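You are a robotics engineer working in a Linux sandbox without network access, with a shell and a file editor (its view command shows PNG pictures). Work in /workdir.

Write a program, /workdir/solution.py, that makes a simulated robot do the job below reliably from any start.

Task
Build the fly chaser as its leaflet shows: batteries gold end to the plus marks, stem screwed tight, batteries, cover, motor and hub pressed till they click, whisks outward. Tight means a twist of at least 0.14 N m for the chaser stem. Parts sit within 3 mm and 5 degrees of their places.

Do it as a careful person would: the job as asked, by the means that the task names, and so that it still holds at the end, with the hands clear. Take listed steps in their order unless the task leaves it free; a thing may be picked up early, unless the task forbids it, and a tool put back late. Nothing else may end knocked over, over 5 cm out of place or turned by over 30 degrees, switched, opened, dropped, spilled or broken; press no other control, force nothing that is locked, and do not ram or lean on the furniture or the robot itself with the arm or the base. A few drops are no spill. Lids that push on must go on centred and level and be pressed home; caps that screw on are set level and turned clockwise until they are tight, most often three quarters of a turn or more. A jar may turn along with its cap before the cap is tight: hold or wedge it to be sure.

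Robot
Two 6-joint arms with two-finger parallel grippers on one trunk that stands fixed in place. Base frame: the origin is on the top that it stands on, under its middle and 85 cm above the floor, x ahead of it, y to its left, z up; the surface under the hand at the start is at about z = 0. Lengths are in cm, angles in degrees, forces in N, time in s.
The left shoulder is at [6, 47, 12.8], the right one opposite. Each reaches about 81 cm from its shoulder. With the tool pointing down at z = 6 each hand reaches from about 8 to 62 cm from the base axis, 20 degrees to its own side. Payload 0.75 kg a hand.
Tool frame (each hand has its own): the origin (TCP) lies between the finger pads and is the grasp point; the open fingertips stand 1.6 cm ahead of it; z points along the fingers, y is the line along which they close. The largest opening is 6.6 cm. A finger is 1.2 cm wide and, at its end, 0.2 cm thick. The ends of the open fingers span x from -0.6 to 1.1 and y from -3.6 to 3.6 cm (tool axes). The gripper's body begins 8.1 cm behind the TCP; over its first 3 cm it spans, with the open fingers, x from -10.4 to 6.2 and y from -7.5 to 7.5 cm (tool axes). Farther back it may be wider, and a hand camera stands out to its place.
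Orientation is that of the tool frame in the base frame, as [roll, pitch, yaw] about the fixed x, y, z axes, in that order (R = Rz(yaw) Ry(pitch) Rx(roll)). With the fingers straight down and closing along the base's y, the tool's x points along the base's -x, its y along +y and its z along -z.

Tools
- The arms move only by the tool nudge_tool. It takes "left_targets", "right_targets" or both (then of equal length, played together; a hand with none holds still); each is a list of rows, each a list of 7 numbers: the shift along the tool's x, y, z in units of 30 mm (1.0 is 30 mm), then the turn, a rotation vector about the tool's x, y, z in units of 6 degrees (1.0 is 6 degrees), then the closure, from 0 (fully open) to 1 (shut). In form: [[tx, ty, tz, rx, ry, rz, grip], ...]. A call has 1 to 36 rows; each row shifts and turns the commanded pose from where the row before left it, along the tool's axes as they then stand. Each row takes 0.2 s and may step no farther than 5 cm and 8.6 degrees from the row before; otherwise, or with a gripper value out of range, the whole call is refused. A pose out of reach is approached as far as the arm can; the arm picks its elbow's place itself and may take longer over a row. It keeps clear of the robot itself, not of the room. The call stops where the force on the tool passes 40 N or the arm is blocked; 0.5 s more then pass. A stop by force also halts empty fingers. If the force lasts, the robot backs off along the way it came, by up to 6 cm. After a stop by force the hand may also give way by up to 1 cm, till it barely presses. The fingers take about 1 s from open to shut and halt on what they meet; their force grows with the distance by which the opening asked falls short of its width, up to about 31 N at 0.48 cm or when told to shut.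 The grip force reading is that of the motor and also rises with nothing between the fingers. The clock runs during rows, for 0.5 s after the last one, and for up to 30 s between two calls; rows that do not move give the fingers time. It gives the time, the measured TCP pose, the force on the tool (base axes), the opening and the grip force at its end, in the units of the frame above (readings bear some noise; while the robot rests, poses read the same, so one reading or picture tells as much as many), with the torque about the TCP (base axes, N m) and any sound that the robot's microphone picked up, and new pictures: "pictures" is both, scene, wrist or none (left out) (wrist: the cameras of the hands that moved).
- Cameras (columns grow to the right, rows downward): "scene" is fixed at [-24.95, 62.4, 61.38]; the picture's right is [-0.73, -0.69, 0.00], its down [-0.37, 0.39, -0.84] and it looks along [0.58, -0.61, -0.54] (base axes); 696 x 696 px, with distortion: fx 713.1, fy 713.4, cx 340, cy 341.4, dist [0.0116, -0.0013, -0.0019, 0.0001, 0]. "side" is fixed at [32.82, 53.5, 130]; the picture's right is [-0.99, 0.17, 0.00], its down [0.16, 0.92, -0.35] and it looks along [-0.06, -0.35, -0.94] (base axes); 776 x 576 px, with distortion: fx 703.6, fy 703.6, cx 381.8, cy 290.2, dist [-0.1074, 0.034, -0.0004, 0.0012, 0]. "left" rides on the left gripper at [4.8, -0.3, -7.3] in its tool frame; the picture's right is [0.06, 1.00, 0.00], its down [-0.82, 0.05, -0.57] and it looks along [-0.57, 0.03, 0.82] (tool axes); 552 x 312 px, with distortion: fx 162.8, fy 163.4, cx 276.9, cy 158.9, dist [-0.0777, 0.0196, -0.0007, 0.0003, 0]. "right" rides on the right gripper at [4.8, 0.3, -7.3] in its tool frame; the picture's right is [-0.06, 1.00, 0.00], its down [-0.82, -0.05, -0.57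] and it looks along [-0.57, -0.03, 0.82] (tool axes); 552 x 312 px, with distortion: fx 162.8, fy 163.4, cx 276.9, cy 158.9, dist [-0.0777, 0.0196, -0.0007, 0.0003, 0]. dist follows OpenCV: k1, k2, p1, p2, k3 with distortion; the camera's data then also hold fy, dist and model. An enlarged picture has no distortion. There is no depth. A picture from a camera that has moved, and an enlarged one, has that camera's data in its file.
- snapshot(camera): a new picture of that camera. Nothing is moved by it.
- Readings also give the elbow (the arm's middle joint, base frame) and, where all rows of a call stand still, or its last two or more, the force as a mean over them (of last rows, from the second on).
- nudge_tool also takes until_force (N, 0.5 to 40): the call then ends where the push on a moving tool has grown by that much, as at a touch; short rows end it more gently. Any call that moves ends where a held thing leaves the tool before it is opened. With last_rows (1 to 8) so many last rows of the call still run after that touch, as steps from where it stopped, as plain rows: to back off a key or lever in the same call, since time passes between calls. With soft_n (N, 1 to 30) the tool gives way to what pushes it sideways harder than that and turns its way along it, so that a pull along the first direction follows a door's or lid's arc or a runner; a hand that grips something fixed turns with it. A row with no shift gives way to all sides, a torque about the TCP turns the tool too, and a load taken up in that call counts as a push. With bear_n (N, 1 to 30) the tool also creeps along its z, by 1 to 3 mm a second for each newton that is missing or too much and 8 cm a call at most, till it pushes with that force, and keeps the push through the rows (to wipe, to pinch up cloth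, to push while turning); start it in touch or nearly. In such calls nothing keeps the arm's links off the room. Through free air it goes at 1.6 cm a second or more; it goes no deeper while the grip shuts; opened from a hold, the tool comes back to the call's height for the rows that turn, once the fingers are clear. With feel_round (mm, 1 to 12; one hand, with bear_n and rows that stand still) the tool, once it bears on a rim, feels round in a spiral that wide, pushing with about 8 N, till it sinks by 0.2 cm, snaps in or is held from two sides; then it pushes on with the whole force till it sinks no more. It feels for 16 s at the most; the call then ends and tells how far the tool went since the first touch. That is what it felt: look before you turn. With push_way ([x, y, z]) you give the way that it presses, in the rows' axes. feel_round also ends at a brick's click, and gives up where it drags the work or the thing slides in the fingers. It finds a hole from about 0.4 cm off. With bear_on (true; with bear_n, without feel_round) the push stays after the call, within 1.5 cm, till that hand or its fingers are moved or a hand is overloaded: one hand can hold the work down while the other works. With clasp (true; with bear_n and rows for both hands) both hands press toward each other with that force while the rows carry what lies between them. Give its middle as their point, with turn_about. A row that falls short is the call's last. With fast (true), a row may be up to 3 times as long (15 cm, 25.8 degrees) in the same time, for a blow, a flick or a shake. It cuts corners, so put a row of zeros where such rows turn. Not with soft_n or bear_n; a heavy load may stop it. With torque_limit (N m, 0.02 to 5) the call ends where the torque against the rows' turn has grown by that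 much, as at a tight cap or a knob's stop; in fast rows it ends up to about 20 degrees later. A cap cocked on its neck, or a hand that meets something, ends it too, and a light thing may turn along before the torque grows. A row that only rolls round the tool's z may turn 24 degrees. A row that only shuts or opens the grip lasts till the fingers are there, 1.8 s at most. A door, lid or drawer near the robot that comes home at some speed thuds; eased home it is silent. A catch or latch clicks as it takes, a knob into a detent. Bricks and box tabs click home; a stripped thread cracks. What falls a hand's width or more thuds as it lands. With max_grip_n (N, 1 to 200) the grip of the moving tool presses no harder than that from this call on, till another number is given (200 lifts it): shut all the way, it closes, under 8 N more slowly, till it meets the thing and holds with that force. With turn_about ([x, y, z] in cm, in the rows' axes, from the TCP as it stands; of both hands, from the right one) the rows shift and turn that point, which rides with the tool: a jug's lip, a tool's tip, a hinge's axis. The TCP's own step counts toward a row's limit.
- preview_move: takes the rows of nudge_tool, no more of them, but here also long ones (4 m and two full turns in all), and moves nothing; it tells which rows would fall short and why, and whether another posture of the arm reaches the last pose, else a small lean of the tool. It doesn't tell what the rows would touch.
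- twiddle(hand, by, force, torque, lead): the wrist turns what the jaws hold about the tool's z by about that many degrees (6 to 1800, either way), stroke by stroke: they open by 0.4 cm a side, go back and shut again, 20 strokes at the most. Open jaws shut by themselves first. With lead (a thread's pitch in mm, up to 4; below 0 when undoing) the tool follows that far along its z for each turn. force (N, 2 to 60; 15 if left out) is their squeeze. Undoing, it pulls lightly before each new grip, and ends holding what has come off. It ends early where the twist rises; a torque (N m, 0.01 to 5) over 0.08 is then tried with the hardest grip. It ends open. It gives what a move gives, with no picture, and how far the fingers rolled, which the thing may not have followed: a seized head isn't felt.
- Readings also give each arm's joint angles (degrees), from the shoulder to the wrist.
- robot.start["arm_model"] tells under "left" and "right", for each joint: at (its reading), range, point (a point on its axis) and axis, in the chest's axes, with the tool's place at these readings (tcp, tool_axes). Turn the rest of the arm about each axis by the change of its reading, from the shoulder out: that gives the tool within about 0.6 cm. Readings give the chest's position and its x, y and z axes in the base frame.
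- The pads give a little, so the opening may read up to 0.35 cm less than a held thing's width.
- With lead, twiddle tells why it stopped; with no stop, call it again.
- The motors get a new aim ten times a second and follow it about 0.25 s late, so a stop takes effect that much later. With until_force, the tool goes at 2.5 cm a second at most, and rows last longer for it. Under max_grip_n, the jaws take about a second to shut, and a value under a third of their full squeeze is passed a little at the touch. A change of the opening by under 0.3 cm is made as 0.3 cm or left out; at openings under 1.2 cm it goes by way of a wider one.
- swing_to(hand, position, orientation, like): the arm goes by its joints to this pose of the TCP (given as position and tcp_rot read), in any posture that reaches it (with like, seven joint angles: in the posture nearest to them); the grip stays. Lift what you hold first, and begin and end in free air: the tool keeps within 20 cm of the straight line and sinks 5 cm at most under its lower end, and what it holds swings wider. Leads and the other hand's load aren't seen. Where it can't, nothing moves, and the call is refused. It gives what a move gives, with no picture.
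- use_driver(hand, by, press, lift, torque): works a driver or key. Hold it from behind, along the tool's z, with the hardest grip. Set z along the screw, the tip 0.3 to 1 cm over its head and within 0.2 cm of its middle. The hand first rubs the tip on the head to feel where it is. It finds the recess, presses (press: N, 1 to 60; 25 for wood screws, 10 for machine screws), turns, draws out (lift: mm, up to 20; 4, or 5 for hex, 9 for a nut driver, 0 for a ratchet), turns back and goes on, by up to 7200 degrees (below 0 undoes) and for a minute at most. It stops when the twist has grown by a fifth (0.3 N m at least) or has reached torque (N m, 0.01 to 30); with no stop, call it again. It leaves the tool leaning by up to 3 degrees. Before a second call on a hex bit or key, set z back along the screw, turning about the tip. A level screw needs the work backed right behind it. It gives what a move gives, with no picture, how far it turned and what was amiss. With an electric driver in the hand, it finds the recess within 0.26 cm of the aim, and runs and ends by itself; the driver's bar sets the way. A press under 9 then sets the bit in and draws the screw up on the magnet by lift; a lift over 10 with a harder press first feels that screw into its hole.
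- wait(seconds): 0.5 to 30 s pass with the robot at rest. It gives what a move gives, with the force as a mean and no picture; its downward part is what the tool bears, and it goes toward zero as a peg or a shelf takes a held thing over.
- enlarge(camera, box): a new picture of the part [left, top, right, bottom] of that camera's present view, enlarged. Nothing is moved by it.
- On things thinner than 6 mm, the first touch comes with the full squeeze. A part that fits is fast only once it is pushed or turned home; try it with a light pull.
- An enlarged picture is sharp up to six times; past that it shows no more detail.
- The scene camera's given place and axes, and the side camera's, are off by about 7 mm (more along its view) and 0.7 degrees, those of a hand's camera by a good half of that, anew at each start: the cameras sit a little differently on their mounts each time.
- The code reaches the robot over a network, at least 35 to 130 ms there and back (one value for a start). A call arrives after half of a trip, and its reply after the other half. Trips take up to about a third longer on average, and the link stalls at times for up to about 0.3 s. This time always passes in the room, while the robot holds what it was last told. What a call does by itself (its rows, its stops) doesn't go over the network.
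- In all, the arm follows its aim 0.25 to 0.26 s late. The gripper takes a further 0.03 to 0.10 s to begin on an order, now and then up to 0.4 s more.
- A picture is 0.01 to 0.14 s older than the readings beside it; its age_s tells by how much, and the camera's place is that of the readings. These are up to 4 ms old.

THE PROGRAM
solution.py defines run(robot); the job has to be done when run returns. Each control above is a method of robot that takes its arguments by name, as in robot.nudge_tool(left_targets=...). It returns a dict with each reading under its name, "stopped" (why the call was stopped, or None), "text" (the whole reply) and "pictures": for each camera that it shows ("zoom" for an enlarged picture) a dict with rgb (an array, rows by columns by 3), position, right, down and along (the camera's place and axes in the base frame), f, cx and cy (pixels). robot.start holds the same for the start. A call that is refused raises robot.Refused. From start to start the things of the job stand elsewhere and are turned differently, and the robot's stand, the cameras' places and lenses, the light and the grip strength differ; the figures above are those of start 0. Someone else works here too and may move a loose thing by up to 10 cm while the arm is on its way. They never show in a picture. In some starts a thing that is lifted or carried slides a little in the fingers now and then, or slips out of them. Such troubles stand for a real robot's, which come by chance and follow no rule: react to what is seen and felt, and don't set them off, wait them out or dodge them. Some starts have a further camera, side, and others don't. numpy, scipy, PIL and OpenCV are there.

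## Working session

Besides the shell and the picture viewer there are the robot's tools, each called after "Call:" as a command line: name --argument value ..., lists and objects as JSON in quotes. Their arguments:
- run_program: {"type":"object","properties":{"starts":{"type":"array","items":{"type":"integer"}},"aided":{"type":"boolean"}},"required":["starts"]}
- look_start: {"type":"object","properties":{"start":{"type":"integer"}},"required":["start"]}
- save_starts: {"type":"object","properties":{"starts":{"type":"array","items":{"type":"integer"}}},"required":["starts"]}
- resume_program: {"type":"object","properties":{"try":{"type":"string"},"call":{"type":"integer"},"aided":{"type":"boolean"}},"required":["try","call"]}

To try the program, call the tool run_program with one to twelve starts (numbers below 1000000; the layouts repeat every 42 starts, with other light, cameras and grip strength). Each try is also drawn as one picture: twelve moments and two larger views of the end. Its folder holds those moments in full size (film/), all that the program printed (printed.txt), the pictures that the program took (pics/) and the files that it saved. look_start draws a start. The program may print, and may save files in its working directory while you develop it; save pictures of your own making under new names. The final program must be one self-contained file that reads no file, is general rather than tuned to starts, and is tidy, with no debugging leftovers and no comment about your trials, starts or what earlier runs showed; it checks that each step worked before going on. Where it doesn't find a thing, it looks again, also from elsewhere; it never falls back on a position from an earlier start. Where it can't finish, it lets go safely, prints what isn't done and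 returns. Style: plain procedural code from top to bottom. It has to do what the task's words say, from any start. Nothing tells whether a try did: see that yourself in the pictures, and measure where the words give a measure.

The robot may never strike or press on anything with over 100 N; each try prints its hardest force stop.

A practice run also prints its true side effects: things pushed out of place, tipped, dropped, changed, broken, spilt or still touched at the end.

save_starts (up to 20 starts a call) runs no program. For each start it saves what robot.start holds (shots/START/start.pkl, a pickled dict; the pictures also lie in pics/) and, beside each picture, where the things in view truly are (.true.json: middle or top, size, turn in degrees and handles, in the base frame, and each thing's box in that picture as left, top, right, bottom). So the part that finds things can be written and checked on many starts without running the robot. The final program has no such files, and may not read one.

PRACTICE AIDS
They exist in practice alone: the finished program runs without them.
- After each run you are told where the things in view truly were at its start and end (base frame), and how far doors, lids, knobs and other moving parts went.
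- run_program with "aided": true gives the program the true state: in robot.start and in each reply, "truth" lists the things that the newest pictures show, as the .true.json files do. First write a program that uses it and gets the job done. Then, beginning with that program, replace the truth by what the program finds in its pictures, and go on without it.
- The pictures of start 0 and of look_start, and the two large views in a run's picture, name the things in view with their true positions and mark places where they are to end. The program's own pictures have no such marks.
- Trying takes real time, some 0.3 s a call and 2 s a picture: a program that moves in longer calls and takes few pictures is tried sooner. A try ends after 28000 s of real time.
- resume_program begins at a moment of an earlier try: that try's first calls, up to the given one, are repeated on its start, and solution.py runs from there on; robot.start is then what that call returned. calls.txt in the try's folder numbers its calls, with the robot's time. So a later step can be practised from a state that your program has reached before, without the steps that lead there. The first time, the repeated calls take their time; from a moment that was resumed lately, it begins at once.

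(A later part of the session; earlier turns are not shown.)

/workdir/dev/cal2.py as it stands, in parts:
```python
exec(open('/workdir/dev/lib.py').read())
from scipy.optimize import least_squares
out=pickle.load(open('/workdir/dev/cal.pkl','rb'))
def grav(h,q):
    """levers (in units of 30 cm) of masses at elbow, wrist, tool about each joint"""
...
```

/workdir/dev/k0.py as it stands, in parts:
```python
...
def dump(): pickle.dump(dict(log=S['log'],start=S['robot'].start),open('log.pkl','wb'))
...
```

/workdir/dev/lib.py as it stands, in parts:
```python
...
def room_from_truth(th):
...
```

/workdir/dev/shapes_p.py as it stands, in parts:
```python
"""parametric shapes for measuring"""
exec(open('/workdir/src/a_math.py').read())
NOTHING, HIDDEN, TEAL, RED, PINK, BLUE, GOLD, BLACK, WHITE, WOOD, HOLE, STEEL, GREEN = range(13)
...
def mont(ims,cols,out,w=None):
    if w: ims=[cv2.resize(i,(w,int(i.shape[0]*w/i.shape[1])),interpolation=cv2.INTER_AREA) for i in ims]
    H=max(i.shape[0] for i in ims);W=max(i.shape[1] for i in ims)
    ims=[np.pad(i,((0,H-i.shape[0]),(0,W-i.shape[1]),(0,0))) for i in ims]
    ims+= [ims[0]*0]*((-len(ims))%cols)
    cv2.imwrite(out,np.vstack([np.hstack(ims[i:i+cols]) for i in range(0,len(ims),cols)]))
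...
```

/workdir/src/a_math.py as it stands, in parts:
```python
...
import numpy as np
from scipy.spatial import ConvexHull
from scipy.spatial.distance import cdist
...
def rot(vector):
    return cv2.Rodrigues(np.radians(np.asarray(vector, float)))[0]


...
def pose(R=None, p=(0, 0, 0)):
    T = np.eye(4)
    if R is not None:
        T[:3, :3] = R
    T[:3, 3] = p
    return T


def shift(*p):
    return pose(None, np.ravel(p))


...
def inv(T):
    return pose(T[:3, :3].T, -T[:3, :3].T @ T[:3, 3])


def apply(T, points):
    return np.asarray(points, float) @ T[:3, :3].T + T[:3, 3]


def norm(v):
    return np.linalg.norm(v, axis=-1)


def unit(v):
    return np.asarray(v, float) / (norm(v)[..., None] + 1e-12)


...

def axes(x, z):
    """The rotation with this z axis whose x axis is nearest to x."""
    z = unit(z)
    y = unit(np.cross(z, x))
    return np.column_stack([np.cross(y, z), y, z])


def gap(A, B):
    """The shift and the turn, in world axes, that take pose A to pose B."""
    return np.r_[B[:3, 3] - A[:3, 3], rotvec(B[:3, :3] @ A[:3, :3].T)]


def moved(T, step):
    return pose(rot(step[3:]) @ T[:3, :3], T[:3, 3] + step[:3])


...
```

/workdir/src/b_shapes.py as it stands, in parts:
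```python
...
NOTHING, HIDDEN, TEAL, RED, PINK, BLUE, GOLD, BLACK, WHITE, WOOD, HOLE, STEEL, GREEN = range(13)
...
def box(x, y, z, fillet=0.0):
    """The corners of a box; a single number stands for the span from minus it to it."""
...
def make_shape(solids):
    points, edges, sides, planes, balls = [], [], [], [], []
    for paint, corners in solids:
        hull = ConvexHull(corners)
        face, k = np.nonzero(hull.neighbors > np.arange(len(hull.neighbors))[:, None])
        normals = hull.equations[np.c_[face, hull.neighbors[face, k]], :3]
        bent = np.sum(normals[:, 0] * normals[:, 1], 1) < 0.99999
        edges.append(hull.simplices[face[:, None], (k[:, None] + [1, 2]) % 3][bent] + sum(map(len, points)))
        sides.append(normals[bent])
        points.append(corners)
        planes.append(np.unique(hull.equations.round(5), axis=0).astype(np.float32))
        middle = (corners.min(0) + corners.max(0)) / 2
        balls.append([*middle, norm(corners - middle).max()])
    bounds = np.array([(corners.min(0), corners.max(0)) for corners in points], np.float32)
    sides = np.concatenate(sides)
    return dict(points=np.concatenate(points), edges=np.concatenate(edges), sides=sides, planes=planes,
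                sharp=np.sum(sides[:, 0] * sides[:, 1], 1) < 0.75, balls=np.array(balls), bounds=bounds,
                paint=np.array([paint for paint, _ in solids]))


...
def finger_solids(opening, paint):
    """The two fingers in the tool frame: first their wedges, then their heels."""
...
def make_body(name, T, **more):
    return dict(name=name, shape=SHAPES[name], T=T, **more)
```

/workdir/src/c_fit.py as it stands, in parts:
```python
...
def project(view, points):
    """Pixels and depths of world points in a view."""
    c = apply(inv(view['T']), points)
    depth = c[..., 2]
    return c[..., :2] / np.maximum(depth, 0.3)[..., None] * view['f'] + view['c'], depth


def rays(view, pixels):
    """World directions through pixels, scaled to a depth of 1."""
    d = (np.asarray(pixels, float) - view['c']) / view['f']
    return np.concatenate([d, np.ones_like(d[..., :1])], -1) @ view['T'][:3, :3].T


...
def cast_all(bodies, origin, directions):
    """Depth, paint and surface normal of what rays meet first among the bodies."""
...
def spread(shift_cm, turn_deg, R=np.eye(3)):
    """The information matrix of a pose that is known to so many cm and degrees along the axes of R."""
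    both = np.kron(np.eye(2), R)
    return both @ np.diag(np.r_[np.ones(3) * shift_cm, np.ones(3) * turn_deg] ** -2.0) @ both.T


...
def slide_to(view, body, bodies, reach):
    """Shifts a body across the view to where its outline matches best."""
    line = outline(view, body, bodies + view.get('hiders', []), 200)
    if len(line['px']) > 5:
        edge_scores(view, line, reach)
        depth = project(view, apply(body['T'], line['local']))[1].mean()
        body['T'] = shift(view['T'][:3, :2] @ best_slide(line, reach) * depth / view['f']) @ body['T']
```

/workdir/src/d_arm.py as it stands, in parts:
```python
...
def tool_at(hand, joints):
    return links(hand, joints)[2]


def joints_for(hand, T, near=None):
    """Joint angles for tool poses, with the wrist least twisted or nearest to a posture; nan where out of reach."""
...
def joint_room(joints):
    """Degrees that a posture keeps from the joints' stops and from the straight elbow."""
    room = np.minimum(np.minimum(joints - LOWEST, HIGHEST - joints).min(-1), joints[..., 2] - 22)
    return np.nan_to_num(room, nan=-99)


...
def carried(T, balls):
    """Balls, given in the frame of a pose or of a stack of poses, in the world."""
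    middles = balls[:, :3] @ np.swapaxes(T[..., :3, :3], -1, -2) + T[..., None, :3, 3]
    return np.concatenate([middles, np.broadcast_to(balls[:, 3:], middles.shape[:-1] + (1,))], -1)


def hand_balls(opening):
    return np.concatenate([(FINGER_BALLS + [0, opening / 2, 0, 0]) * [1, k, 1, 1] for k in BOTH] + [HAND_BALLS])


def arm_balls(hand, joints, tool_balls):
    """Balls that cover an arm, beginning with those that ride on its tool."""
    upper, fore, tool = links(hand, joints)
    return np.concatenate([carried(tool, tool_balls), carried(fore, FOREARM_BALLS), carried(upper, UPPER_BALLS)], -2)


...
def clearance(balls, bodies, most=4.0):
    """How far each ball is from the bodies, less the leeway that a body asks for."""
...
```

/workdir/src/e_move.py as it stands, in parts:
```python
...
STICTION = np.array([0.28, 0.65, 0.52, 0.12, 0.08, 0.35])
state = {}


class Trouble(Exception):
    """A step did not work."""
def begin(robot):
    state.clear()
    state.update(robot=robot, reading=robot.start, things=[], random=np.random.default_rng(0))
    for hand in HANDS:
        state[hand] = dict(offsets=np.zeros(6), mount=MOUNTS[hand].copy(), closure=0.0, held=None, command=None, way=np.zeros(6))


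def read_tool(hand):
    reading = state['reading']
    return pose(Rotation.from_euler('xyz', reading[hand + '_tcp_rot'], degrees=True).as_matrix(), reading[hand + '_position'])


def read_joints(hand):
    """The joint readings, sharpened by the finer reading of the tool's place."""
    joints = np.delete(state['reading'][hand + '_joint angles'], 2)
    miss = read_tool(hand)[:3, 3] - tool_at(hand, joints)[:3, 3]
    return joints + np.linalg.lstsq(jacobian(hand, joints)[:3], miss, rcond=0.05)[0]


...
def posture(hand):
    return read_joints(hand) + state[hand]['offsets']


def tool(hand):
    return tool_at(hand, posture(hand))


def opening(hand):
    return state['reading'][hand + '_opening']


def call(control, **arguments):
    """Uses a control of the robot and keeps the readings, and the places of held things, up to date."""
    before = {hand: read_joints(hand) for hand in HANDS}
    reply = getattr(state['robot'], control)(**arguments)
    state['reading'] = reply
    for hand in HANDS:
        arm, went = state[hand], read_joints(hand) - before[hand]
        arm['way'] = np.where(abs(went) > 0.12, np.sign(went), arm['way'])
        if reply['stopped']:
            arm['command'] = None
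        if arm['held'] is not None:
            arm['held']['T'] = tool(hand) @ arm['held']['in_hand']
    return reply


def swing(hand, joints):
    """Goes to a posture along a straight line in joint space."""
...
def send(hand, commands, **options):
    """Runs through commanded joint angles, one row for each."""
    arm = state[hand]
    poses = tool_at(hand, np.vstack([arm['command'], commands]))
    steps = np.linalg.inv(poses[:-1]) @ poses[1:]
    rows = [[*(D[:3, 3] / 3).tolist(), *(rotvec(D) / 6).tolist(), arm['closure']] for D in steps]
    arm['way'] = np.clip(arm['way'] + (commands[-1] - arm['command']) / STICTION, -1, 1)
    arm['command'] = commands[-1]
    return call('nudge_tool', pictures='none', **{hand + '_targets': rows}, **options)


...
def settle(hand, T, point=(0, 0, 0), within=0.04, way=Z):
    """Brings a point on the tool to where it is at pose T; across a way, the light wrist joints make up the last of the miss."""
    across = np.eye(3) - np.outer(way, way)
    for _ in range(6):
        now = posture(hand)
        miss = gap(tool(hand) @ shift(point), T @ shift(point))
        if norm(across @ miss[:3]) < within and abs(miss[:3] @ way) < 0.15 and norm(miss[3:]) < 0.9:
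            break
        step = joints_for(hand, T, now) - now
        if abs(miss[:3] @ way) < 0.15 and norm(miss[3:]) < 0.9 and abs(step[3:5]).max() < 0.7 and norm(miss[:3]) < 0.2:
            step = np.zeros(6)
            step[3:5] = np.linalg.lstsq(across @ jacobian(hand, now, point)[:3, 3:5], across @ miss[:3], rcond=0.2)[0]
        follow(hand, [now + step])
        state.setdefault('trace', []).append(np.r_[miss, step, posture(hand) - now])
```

```bash
cd /workdir && python3 - <<'E'
s=open('src/a_math.py').read()
s=s.replace("from scipy.spatial import ConvexHull","from scipy.optimize import least_squares\nfrom scipy.sparse.csgraph import dijkstra\nfrom scipy.spatial import ConvexHull")
open('src/a_math.py','w').write(s)
s=open('src/b_shapes.py').read()
s=s.replace('''    sides = np.concatenate(sides)
    return dict(points=np.concatenate(points), edges=np.concatenate(edges), sides=sides, planes=planes,
''','''    points, edges, sides = map(np.concatenate, (points, edges, sides))
    skin = np.linspace(*points[edges.T], 16).reshape(-1, 3)
    skin = skin[np.unique(np.floor(skin / 1.1), axis=0, return_index=True)[1]]
    return dict(points=points, edges=edges, sides=sides, planes=planes, skin=np.c_[skin, np.full(len(skin), 0.3)],
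''')
open('src/b_shapes.py','w').write(s)
s=open('src/e_move.py').read()
s=s.replace("        state.setdefault('trace', []).append(np.r_[miss, step, posture(hand) - now])\n","")
s+='''

def grip(hand, width):
    arm = state[hand]
    arm['closure'] = float(np.clip(1 - width / FULL_OPENING, 0, 1))
    return call('nudge_tool', pictures='none', **{hand + '_targets': [[0.0] * 6 + [arm['closure']]]})


def things_but(*left_out):
    return [body for body in state['things'] if not any(body is other for other in left_out)]


def arm_body(hand):
    return dict(balls=arm_balls(hand, posture(hand), hand_balls(opening(hand))))


def obstacles(hand, *left_out):
    return things_but(state[hand]['held'], *left_out) + [arm_body(OTHER[hand])]


def tool_balls(hand):
    balls, held = hand_balls(opening(hand)), state[hand]['held']
    return balls if held is None else np.vstack([balls, carried(held['in_hand'], held['shape']['skin'])])


def room_at(hand, postures, bodies, balls=None):
    """The clearance of the arm, and of what it holds, at postures."""
    return clearance(arm_balls(hand, postures, tool_balls(hand) if balls is None else balls), bodies).min(-1)


def strides(hand, a, b, length):
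    """How many pieces a joint move must be cut into for no part of the arm to go farther than a length in each."""
    return int(abs(b - a) @ [0.9, 0.9, 0.7, 0.3, 0.4, 0.22] / length) + 1


def route(hand, goal, margin=2.8):
    """Postures, joined by straight joint moves, that lead clear of everything to the goal."""
    start, bodies, balls = posture(hand), obstacles(hand), tool_balls(hand)
    ends = room_at(hand, np.array([start, goal]), bodies, balls)
    for count in (0, 30, 120, 300):
        seeds = np.array([start, goal, (start + goal) / 2, HOME[hand]])
        vias = seeds[np.arange(count) % 4] + state['random'].normal(size=(count, 6)) * [14, 14, 14, 25, 25, 25] - [0, 10, 0, 0, 0, 0]
        vias = vias[(joint_room(vias) > 3) & (vias[:, 2] < 140)]
        nodes = np.vstack([start, goal, vias[room_at(hand, vias, bodies, balls) > margin] if count else vias])
        cost = cdist(*[nodes * [1, 1, 1, 0.5, 0.6, 0.3]] * 2) + 20
        free = set()
        for _ in range(150):
            far, before = dijkstra(cost, indices=1, return_predecessors=True)
            if np.isinf(far[0]):
                break
            path = [0]
            while path[-1] != 1:
                path.append(before[path[-1]])
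            for a, b in zip(path, path[1:]):
                if (a, b) not in free:
                    way = np.linspace(nodes[a], nodes[b], strides(hand, nodes[a], nodes[b], 3) + 1)
                    apart = norm(tool_at(hand, way)[:, None, :3, 3] - tool_at(hand, nodes[:2])[:, :3, 3])
                    needed = np.minimum((ends - 0.3 + 0.15 * apart).min(1), margin)
                    if (room_at(hand, way, bodies, balls) < needed).any():
                        cost[a, b] = cost[b, a] = np.inf
                        break
                    free.add((a, b))
            else:
                return nodes[path]
    raise Trouble(f'no free way for the {hand} arm')


def travel(hand, goal):
    """Takes the arm to a posture by a free way."""
    path = route(hand, goal)
    for a, b in zip(path, path[1:]):
        places = tool_at(hand, np.linspace(a, b, 9))[:, :3, 3]
        count = int(max(norm(np.diff(places, axis=0)).sum() / 28, (places[[0, -1], 2].min() - places[:, 2].min()) / 2.5)) + 1
        for joints in np.linspace(a, b, count + 1)[1:]:
            if swing(hand, joints)['stopped']:
                raise Trouble(f'the {hand} arm was stopped on its way')


def park(hand):
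    if abs(posture(hand) - HOME[hand]).max() > 4:
        travel(hand, HOME[hand])
'''
s=s.replace("state = {}\n","DOWN = rot(180 * Y)\nHOME = {hand: joints_for(hand, pose(DOWN, (24, 0.8 * SHOULDER[hand][1], 30))) for hand in HANDS}\nstate = {}\n")
open('src/e_move.py','w').write(s)
E
cat > src/f_look.py <<'E'


# ---------------------------------------------------------------------------
# Taking pictures with the hands' cameras
# ---------------------------------------------------------------------------

def picture(hand, middle=None, half_width=None):
    """An enlarged picture about a pixel of the hand's camera, or its whole view."""
    size = np.array(state['robot'].start['pictures'][hand]['rgb'].shape[1::-1])
    half = size / 2 if half_width is None else np.clip(half_width, size[0] / 12, size[0] / 2) * size / size[0]
    middle = np.clip(size / 2 if middle is None else middle, half, size - half)
    shot = call('enlarge', camera=hand, box=np.r_[middle - half, middle + half].round().astype(int).tolist())['pictures']['zoom']
    view = dict(hand=hand, joints=read_joints(hand), f=shot['f'], c=np.array([shot['cx'], shot['cy']]),
                rgb=cv2.GaussianBlur(shot['rgb'].astype(np.float32), (0, 0), 0.7),
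                hiders=[dict(shape=make_shape(finger_solids(opening(hand), HIDDEN)))])
    return place_view(view)


def place_view(view):
    """Puts a view where the calibration says that it was taken from."""
    arm = state[view['hand']]
    T = tool_at(view['hand'], view['joints'] + arm['offsets'])
    view['T'], view['hiders'][0]['T'] = T @ arm['mount'], T
    return view


def lens(hand, T):
    shot = state['robot'].start['pictures'][hand]
    return dict(T=T @ state[hand]['mount'], f=shot['f'], c=np.array([shot['cx'], shot['cy']]), rgb=shot['rgb'])


def close_up(hand, points, slack):
    """A picture that is filled by these points and some cm about them."""
    camera = lens(hand, tool(hand))
    px, depth = project(camera, points)
    low, high = px.min(0), px.max(0)
    half = (high - low) / 2 + slack * camera['f'] / max(depth.mean(), 3)
    return picture(hand, (low + high) / 2, max(half[0], half[1] * camera['rgb'].shape[1] / camera['rgb'].shape[0]))


def corners_of(body):
    return apply(body['T'], body['shape']['points'])


def viewpoints(hand, point, distances, steepness, count=900):
    """Postures from which the camera sees a point past the fingers, and the directions that it looks in."""
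    random, mount = state['random'], state[hand]['mount']
    dip, bearing = np.radians(random.uniform(*steepness, count)), random.uniform(0, 2 * np.pi, count)
    looks = np.column_stack([np.cos(dip) * np.cos(bearing), np.cos(dip) * np.sin(bearing), -np.sin(dip)])
    ahead = unit(np.column_stack([random.uniform(-0.35, 0.35, count), random.uniform(-0.52, -0.36, count), np.ones(count)]))
    ahead = ahead @ mount[:3, :3].T
    R = frames(random.normal(size=(count, 3)), looks) @ np.swapaxes(frames(X, ahead), 1, 2)
    T = np.zeros((count, 4, 4)) + np.eye(4)
    T[:, :3, :3], T[:, :3, 3] = R, point - random.uniform(*distances, count)[:, None] * looks - R @ mount[:3, 3]
    postures = joints_for(hand, T, posture(hand))
    keep = np.flatnonzero((joint_room(postures) > 6) & (abs(postures[:, 3]) < 110) & (postures[:, 2] < 140))
    keep = keep[room_at(hand, postures[keep], obstacles(hand)) > 3.5]
    return postures[keep], looks[keep]


def effort(hand, postures):
    return norm((postures - posture(hand)) * [1, 1, 1, 0.6, 0.6, 0.4])


# ---------------------------------------------------------------------------
# Calibration: the cameras' seats from the fingers, the joints' offsets from sightings of things that lie still
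# ---------------------------------------------------------------------------

def find_mount(hand):
    view = picture(hand, (277, 159), 125)
    view['rig'] = rig = dict(T=MOUNTS[hand].copy(), info=spread(0.3, 0.4))
    view['T'], view['hiders'] = rig['T'].copy(), []
    fingers = dict(shape=make_shape(finger_solids(FULL_OPENING, BLACK)), T=np.eye(4), used=True)
    for reach in (30, 8):
        fit([view], [fingers], reach, [rig])
    if fingers['match'] < 0.6:
        return False
    state[hand]['mount'] = state[hand]['seat'] = rig['T']
    return True


def sighting(view, body, doubt):
    """Where the camera was with respect to a body, if the body shows well; the doubt is in degrees."""
    view, body = dict(view), dict(shape=body['shape'], T=body['T'], used=True, of=body)
    reach = int(np.clip(np.radians(doubt) * view['f'], 8, 120))
    if reach > 14:
        before = body['T']
        slide_to(view, body, [body], reach)
        view['T'], body['T'] = before @ inv(body['T']) @ view['T'], before
    view['rig'] = rig = dict(T=view['T'], info=spread(3, 6))
    for width in (min(reach, 24), 8):
        fit([view], [body], width, [rig])
    if body['match'] < 0.42 or body['seen'] < 50:
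        return []
    root = np.linalg.cholesky(np.linalg.inv(rig['cov'] + np.linalg.inv(spread(0.04, 0.08)))).T
    return [dict(hand=view['hand'], joints=view['joints'], body=body['of'], camera=inv(body['T']) @ view['T'], root=root)]


def solve_offsets(sightings, marks):
    """Finds the joints' offsets and the marks' poses that explain the sightings best.  Returns each sighting's misfit."""
    starts = [mark['T'] for mark in marks]
    doubts = np.r_[[0.7, 0.5, 0.5, 2.5, 2.5, 2.5, 0.02, 0.02, 0.04, 0.15, 0.15, 0.15] * 2]

    def misfits(x):
        for hand, part in zip(HANDS, x[:24].reshape(2, 12)):
            state[hand]['offsets'], state[hand]['mount'] = part[:6], moved(state[hand]['seat'], part[6:])
        for mark, T, step in zip(marks, starts, x[24:].reshape(-1, 6)):
            mark['T'] = moved(T, step)
        return np.array([s['root'] @ gap(s['body']['T'] @ s['camera'],
                                         tool_at(s['hand'], s['joints'] + state[s['hand']]['offsets']) @ state[s['hand']]['mount'])
                         for s in sightings])

    def residuals(x, softness):
        off = misfits(x)
        off *= np.sqrt(np.log1p((norm(off) / softness) ** 2 + 1e-12))[:, None] * softness / (norm(off)[:, None] + 1e-9)
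        level = [mark['T'][2, [0, 1, 3]] / [0.001, 0.001, 0.05] for mark in marks if mark['name'] == 'board']
        return np.concatenate([off.ravel(), x[:24] / doubts, x[24:] / 6, *level])

    x = np.concatenate([np.r_[state[hand]['offsets'], gap(state[hand]['seat'], state[hand]['mount'])] for hand in HANDS]
                       + [np.zeros(6)] * len(marks))
    for softness in (30, 4):
        x = least_squares(residuals, x, args=(softness,), method='lm', max_nfev=8 * len(x), xtol=1e-4).x
    return norm(misfits(x))
E
python3 - <<'E'
s=open('/workdir/src/a_math.py').read()
a=s.index('def axes');b=s.index('def gap')
s=s[:a]+'''def frames(x, z):
    """The rotation, or the stack of them, with this z axis whose x axis is nearest to x."""
    z = unit(z)
    y = unit(np.cross(z, x))
    return np.stack(np.broadcast_arrays(np.cross(y, z), y, z), -1)


'''+s[b:]
open('/workdir/src/a_math.py','w').write(s)
E
grep -n "axes(" src/*.py dev/lib.py
cat >> dev/lib.py <<'E'
def pack(v): return {**{k:v[k] for k in('hand','joints','f','c','T')},'rgb':v['rgb'].round().clip(0,255).astype(np.uint8),'opening':float(2*v['hiders'][0]['shape']['points'][:,1][v['hiders'][0]['shape']['points'][:,1]>=0].min())}
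def unpack(v):
    v=dict(v,rgb=v['rgb'].astype(np.float32));v['hiders']=[dict(shape=make_shape(finger_solids(v['opening'],HIDDEN)),T=v['T']@inv(MOUNTS[v['hand']]))];return v
def bgr(v): return v['rgb'][...,::-1].clip(0,255).astype(np.uint8)
E
cat > solution.py <<'E'
exec(open('/workdir/dev/lib.py').read())
def run(robot):
    begin(robot);th=robot.start['truth'];out=dict(truth=th,survey=[],cal=[])
    state['things']=[make_body('table',shift(0,0,15)),make_body('trunk',np.eye(4)),dict(shape=make_shape([(HIDDEN,box((44,90),60,(0,27)))]),T=np.eye(4))]
    state['things'][0]['shape']=make_shape([(HIDDEN,box((0,90),(-35,35),(-20,0)))])
    state['things'].append(make_body('table',shift(0,0,8)))
    for h in HANDS: park(h);print(h,find_mount(h));state[h].setdefault('seat',state[h]['mount'])
    B=room_from_truth(th);base=[b for b in B if b['name']=='base'][0]
    for h,spots in(('left',[(18,32),(32,28),(32,10),(18,8)]),('right',[(18,-6),(32,-8),(30,-24)])):
        for x,y in spots:
            travel(h,joints_for(h,pose(DOWN,(x,y,25))))
            out['survey'].append([pack(picture(h)),pack(picture(h,(140,80),140)),pack(picture(h,(412,80),140))])
        used=[posture(h)]
        for k in range(6):
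            Q,looks=viewpoints(h,apply(base['T'],2*Z),(22,34),(40,90))
            d=cdist(Q*[2,2,2,1,1,.7],np.array(used)*[2,2,2,1,1,.7]).min(1)
            q=Q[np.argmax(np.minimum(d,90)-.15*effort(h,Q))];used.append(q);travel(h,q)
            out['cal'].append([pack(picture(h)),pack(close_up(h,corners_of(base),3))])
        park(h)
    out['seat']={h:state[h]['seat'] for h in HANDS};out['start']={h:robot.start['pictures'][h] for h in HANDS}
    pickle.dump(out,open('log.pkl','wb'))
E
```

```text
src/d_arm.py:81:    middles = balls[:, :3] @ np.swapaxes(T[..., :3, :3], -1, -2) + T[..., None, :3, 3]
src/f_look.py:52:    R = frames(random.normal(size=(count, 3)), looks) @ np.swapaxes(frames(X, ahead), 1, 2)
```

Call:
run_program --starts '[0]' --aided true

```text
start 0: the program crashed; ended at 2 s after 2 calls; force stops 0; side effects: none; picture: runs/013_start0/film.png
truly, at the start (base frame, cm): fly chaser base middle [23.0, -0.1, 2.8], turned -18.0 degrees; pink fly whisk middle [33.4, 30.1, 2.0], turned 146.0 degrees; pink fly whisk middle [40.5, 15.7, 2.3], turned 116.0 degrees; chaser battery middle [23.0, 29.3, 1.5], turned 61.0 degrees; chaser battery middle [48.8, 34.0, 0.7], turned 117.0 degrees; battery cover middle [21.6, -14.0, 2.8], turned -156.0 degrees; chaser stem middle [37.7, -14.0, 7.5], turned 90.0 degrees; motor head middle [46.2, -15.2, 1.6], turned 20.0 degrees; red rotor hub middle [29.5, -22.5, 1.6], turned -155.0 degrees; market dial scale pan middle [58.4, 22.7, 20.3], slid to 0.0 (shut 0.0, open 1.6); small parts board middle [32.2, 1.0, 1.6], turned -90.0 degrees; fly chaser leaflet middle [58.0, -9.5, 13.3], turned -90.0 degrees; market dial scale middle [58.0, 22.7, 8.5], turned -94.0 degrees; cookie can lid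 middle [26.5, 38.5, 0.2], turned 90.0 degrees; label printer print button middle [51.0, 39.5, 7.8], slid to -0.0 (shut 0.0, open 0.2); order card middle [28.0, -37.0, 0.0], turned -90.0 degrees
truly, at the end (base frame, cm): fly chaser base middle [23.0, -0.1, 2.8], turned -18.0 degrees; pink fly whisk middle [33.4, 30.1, 2.0], turned 146.0 degrees; pink fly whisk middle [40.5, 15.7, 2.3], turned 116.0 degrees; chaser battery middle [23.0, 29.3, 1.5], turned 61.0 degrees; chaser battery middle [48.8, 34.0, 0.7], turned 117.0 degrees; battery cover middle [21.6, -14.0, 2.8], turned -156.0 degrees; chaser stem middle [37.7, -14.0, 7.5], turned 90.0 degrees; motor head middle [46.2, -15.2, 1.6], turned 20.0 degrees; red rotor hub middle [29.5, -22.5, 1.6], turned -155.0 degrees; small parts board middle [32.2, 1.0, 1.6], turned -90.0 degrees; empty cookie can middle [27.0, 49.0, 5.0], turned 90.0 degrees; fly chaser leaflet middle [58.0, -9.5, 13.3], turned -90.0 degrees; cookie can lid middle [26.5, 38.5, 0.2], turned 90.0 degrees; cookie can lid middle [27.0, 60.0, 10.2], turned 90.0 degrees; cashew cookie middle [27.0, 60.0, 4.3], turned 90.0 degrees; full cookie can middle [27.0, 60.0, 5.0], turned 90.0 degrees
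truly, parts that move: market dial scale pan slides from 0 (shut) to 16 (open) mm: 0 at the start, 0 to 0 on the way, 0 at the end; label printer print button slides from 0 (shut) to 2 (open) mm: -0 at the start, -0 to -0 on the way, -0 at the end
Traceback (most recent call last):
  File "solution.py", line 7, in run
    for h in HANDS: park(h);print(h,find_mount(h));state[h].setdefault('seat',state[h]['mount'])
                                    ~~~~~~~~~~^^^
  File "/workdir/src/f_look.py", line 70, in find_mount
    view = picture(hand, (277, 159), 125)
  File "/workdir/src/f_look.py", line 12, in picture
    shot = call('enlarge', camera=hand, box=np.r_[middle - half, middle + half].round().astype(int).tolist())['pictures']['zoom']
           ~~~~^^^^^^^^^^^^^^^^^^^^^^^^^^^^^^^^^^^^^^^^^^^^^^^^^^^^^^^^^^^^^^^^^^^^^^^^^^^^^^^^^^^^^^^^^^^^^^
  File "/workdir/src/e_move.py", line 60, in call
    arm, went = state[hand], read_joints(hand) - before[hand]
                             ~~~~~~~~~~~^^^^^^
  File "/workdir/src/e_move.py", line 31, in read_joints
    joints = np.delete(state['reading'][hand + '_joint angles'], 2)
                       ~~~~~~~~~~~~~~~~^^^^^^^^^^^^^^^^^^^^^^^^
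KeyError: 'left_joint angles'
```

```bash
cd /workdir && python3 - <<'E'
s=open('src/f_look.py').read()
s=s.replace("""    shot = call('enlarge', camera=hand, box=np.r_[middle - half, middle + half].round().astype(int).tolist())['pictures']['zoom']
""","""    frame = np.r_[middle - half, middle + half].round().astype(int).tolist()
    shot = state['robot'].enlarge(camera=hand, box=frame)['pictures']['zoom']
    state.setdefault('creep',[]).append(apply(inv(read_tool(hand)),shot['position']))
""")
open('src/f_look.py','w').write(s)
s=open('solution.py').read()
s+="    print(np.std(state['creep'][2:20],0),np.abs(state['creep'][2:20]-np.mean(state['creep'][2:20],0)).max(0))\n"
open('solution.py','w').write(s)
E
```

```text
(no output)
```

Call:
run_program --starts '[0]' --aided true

```text
start 0: the program ran to its end; ended at 49 s after 75 calls; force stops 0; side effects: none; picture: runs/014_start0/film.png
truly, at the start (base frame, cm): fly chaser base middle [23.0, -0.1, 2.8], turned -18.0 degrees; pink fly whisk middle [33.4, 30.1, 2.0], turned 146.0 degrees; pink fly whisk middle [40.5, 15.7, 2.3], turned 116.0 degrees; chaser battery middle [23.0, 29.3, 1.5], turned 61.0 degrees; chaser battery middle [48.8, 34.0, 0.7], turned 117.0 degrees; battery cover middle [21.6, -14.0, 2.8], turned -156.0 degrees; chaser stem middle [37.7, -14.0, 7.5], turned 90.0 degrees; motor head middle [46.2, -15.2, 1.6], turned 20.0 degrees; red rotor hub middle [29.5, -22.5, 1.6], turned -155.0 degrees; market dial scale pan middle [58.4, 22.7, 20.3], slid to 0.0 (shut 0.0, open 1.6); small parts board middle [32.2, 1.0, 1.6], turned -90.0 degrees; fly chaser leaflet middle [58.0, -9.5, 13.3], turned -90.0 degrees; market dial scale middle [58.0, 22.7, 8.5], turned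 -94.0 degrees; cookie can lid middle [26.5, 38.5, 0.2], turned 90.0 degrees; label printer print button middle [51.0, 39.5, 7.8], slid to -0.0 (shut 0.0, open 0.2); order card middle [28.0, -37.0, 0.0], turned -90.0 degrees
truly, at the end (base frame, cm): fly chaser base middle [23.0, -0.1, 2.8], turned -18.0 degrees; pink fly whisk middle [33.4, 30.1, 2.0], turned 146.0 degrees; pink fly whisk middle [40.5, 15.7, 2.3], turned 116.0 degrees; chaser battery middle [23.0, 29.3, 1.5], turned 61.0 degrees; chaser battery middle [48.8, 34.0, 0.7], turned 117.0 degrees; battery cover middle [21.6, -14.0, 2.8], turned -156.0 degrees; chaser stem middle [37.7, -14.0, 7.5], turned 90.0 degrees; motor head middle [46.2, -15.2, 1.6], turned 20.0 degrees; red rotor hub middle [29.5, -22.5, 1.6], turned -155.0 degrees; empty cookie can middle [27.0, 49.0, 5.0], turned 90.0 degrees; order card middle [28.0, -37.0, 0.0], turned -90.0 degrees; cookie can lid middle [26.5, 38.5, 0.2], turned 90.0 degrees; cookie can lid middle [27.0, 60.0, 10.2], turned 90.0 degrees; wafer rolls bag middle [31.9, -53.9, 1.3]; cashew cookie middle [27.0, 60.0, 4.3], turned 90.0 degrees; full cookie can middle [27.0, 60.0, 5.0], turned 90.0 degrees
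truly, parts that move: market dial scale pan slides from 0 (shut) to 16 (open) mm: 0 at the start, 0 to 0 on the way, 0 at the end; label printer print button slides from 0 (shut) to 2 (open) mm: -0 at the start, -0 to -0 on the way, -0 at the end; impulse bag sealer press arm turns from -24 (shut) to 0 (open) degrees: -24 at the start, -24 to -24 on the way, -24 at the end; label printer roll cover turns from 0 (shut) to 100 (open) degrees: -0 at the start, -0 to -0 on the way, -0 at the end; impulse bag sealer film dial turns from 0 (shut) to 90 (open) degrees: 0 at the start, 0 to 0 on the way, 0 at the end
left True
right True
[0.05 0.05 0.04] [0.12 0.12 0.11]
```

```bash
cd /workdir && cat runs/014_start0/calls.txt | awk '{printf "%s:%s ",$2,substr($4,1,2)}'; python3 - <<'E'
exec(open('/workdir/dev/lib.py').read())
D=pickle.load(open('runs/014_start0/log.pkl','rb'))
mont([bgr(v[0]) for v in D['survey']]+[bgr(v[0]) for v in D['cal'][:5]],3,'pics/a.png')
E
```

```text
1.5:sw 1.6:en 3.0:sw 4.3:sw 4.5:en 5.8:sw 5.9:en 6.0:en 6.1:en 7.4:sw 7.5:en 7.6:en 7.9:en 9.4:sw 9.5:en 9.7:en 9.8:en 11.0:sw 11.2:en 11.3:en 11.4:en 12.9:sw 13.0:en 13.1:en 15.1:sw 15.2:en 15.3:en 17.8:sw 17.9:en 18.1:en 19.8:sw 19.9:en 20.0:en 21.5:sw 21.6:en 21.7:en 23.3:sw 23.4:en 23.6:en 25.0:sw 26.4:sw 27.7:sw 28.9:sw 29.1:en 29.2:en 29.4:en 30.5:sw 30.6:en 30.8:en 30.9:en 32.5:sw 32.6:en 32.7:en 32.9:en 34.4:sw 34.5:en 34.6:en 36.2:sw 36.3:en 36.4:en 39.2:sw 39.3:en 39.4:en 41.0:sw 41.1:en 41.3:en 42.8:sw 43.9:sw 44.0:en 44.1:en 45.7:sw 45.9:en 46.0:en 47.4:sw 48.8:sw 
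```

View /workdir/pics/a.png

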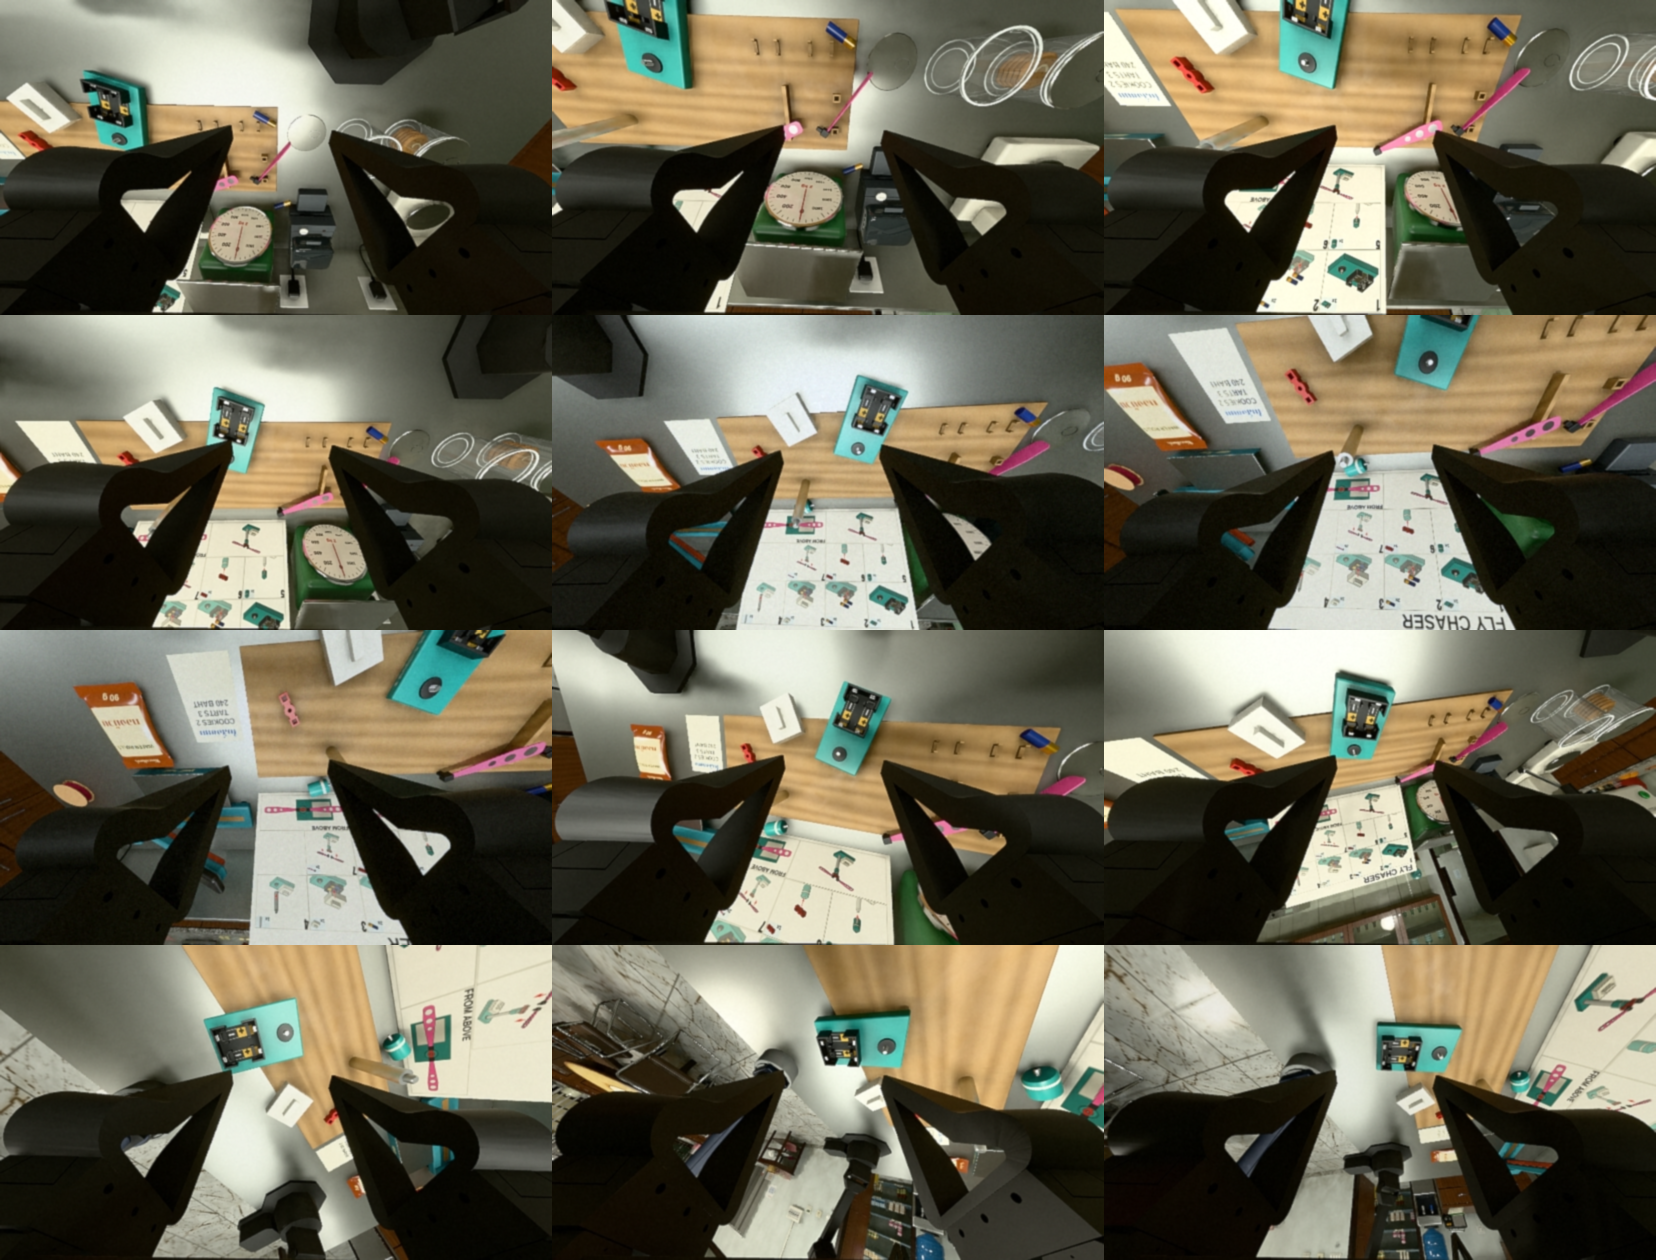

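```bash
cd /workdir && python3 - <<'E'
s=open('src/f_look.py').read()
s=s.replace("""    size = np.array(state['robot']""","""    if state['stirred']:
        call('wait', seconds=0.5)
    size = np.array(state['robot']""")
open('src/f_look.py','w').write(s)
s=open('src/e_move.py').read()
s=s.replace("    state['reading'] = reply\n","    state['reading'], state['stirred'] = reply, control != 'wait'\n").replace("reading=robot.start, things=[]","reading=robot.start, stirred=False, things=[]")
open('src/e_move.py','w').write(s)
exec(open('/workdir/dev/lib.py').read())
D=pickle.load(open('runs/014_start0/log.pkl','rb'))
ims=[]
for v in (D['survey'][3][0],D['survey'][4][0]):
    v=unpack(v);g=np.mgrid[0:315,0:552][::-1].reshape(2,-1).T
    d=cast_all(v['hiders'],v['T'][:3,3],rays(v,g))[0].reshape(315,552)
    im=(255*(bgr(v)/255)**.5).astype(np.uint8);im[np.isfinite(d),2]=160;ims.append(cv2.resize(im,None,fx=1.5,fy=1.5));print(v['f'],v['c'])
mont(ims,2,'pics/a.png')
E
```

```text
154.8 [276.9 160. ]
154.8 [276.9 160. ]
```

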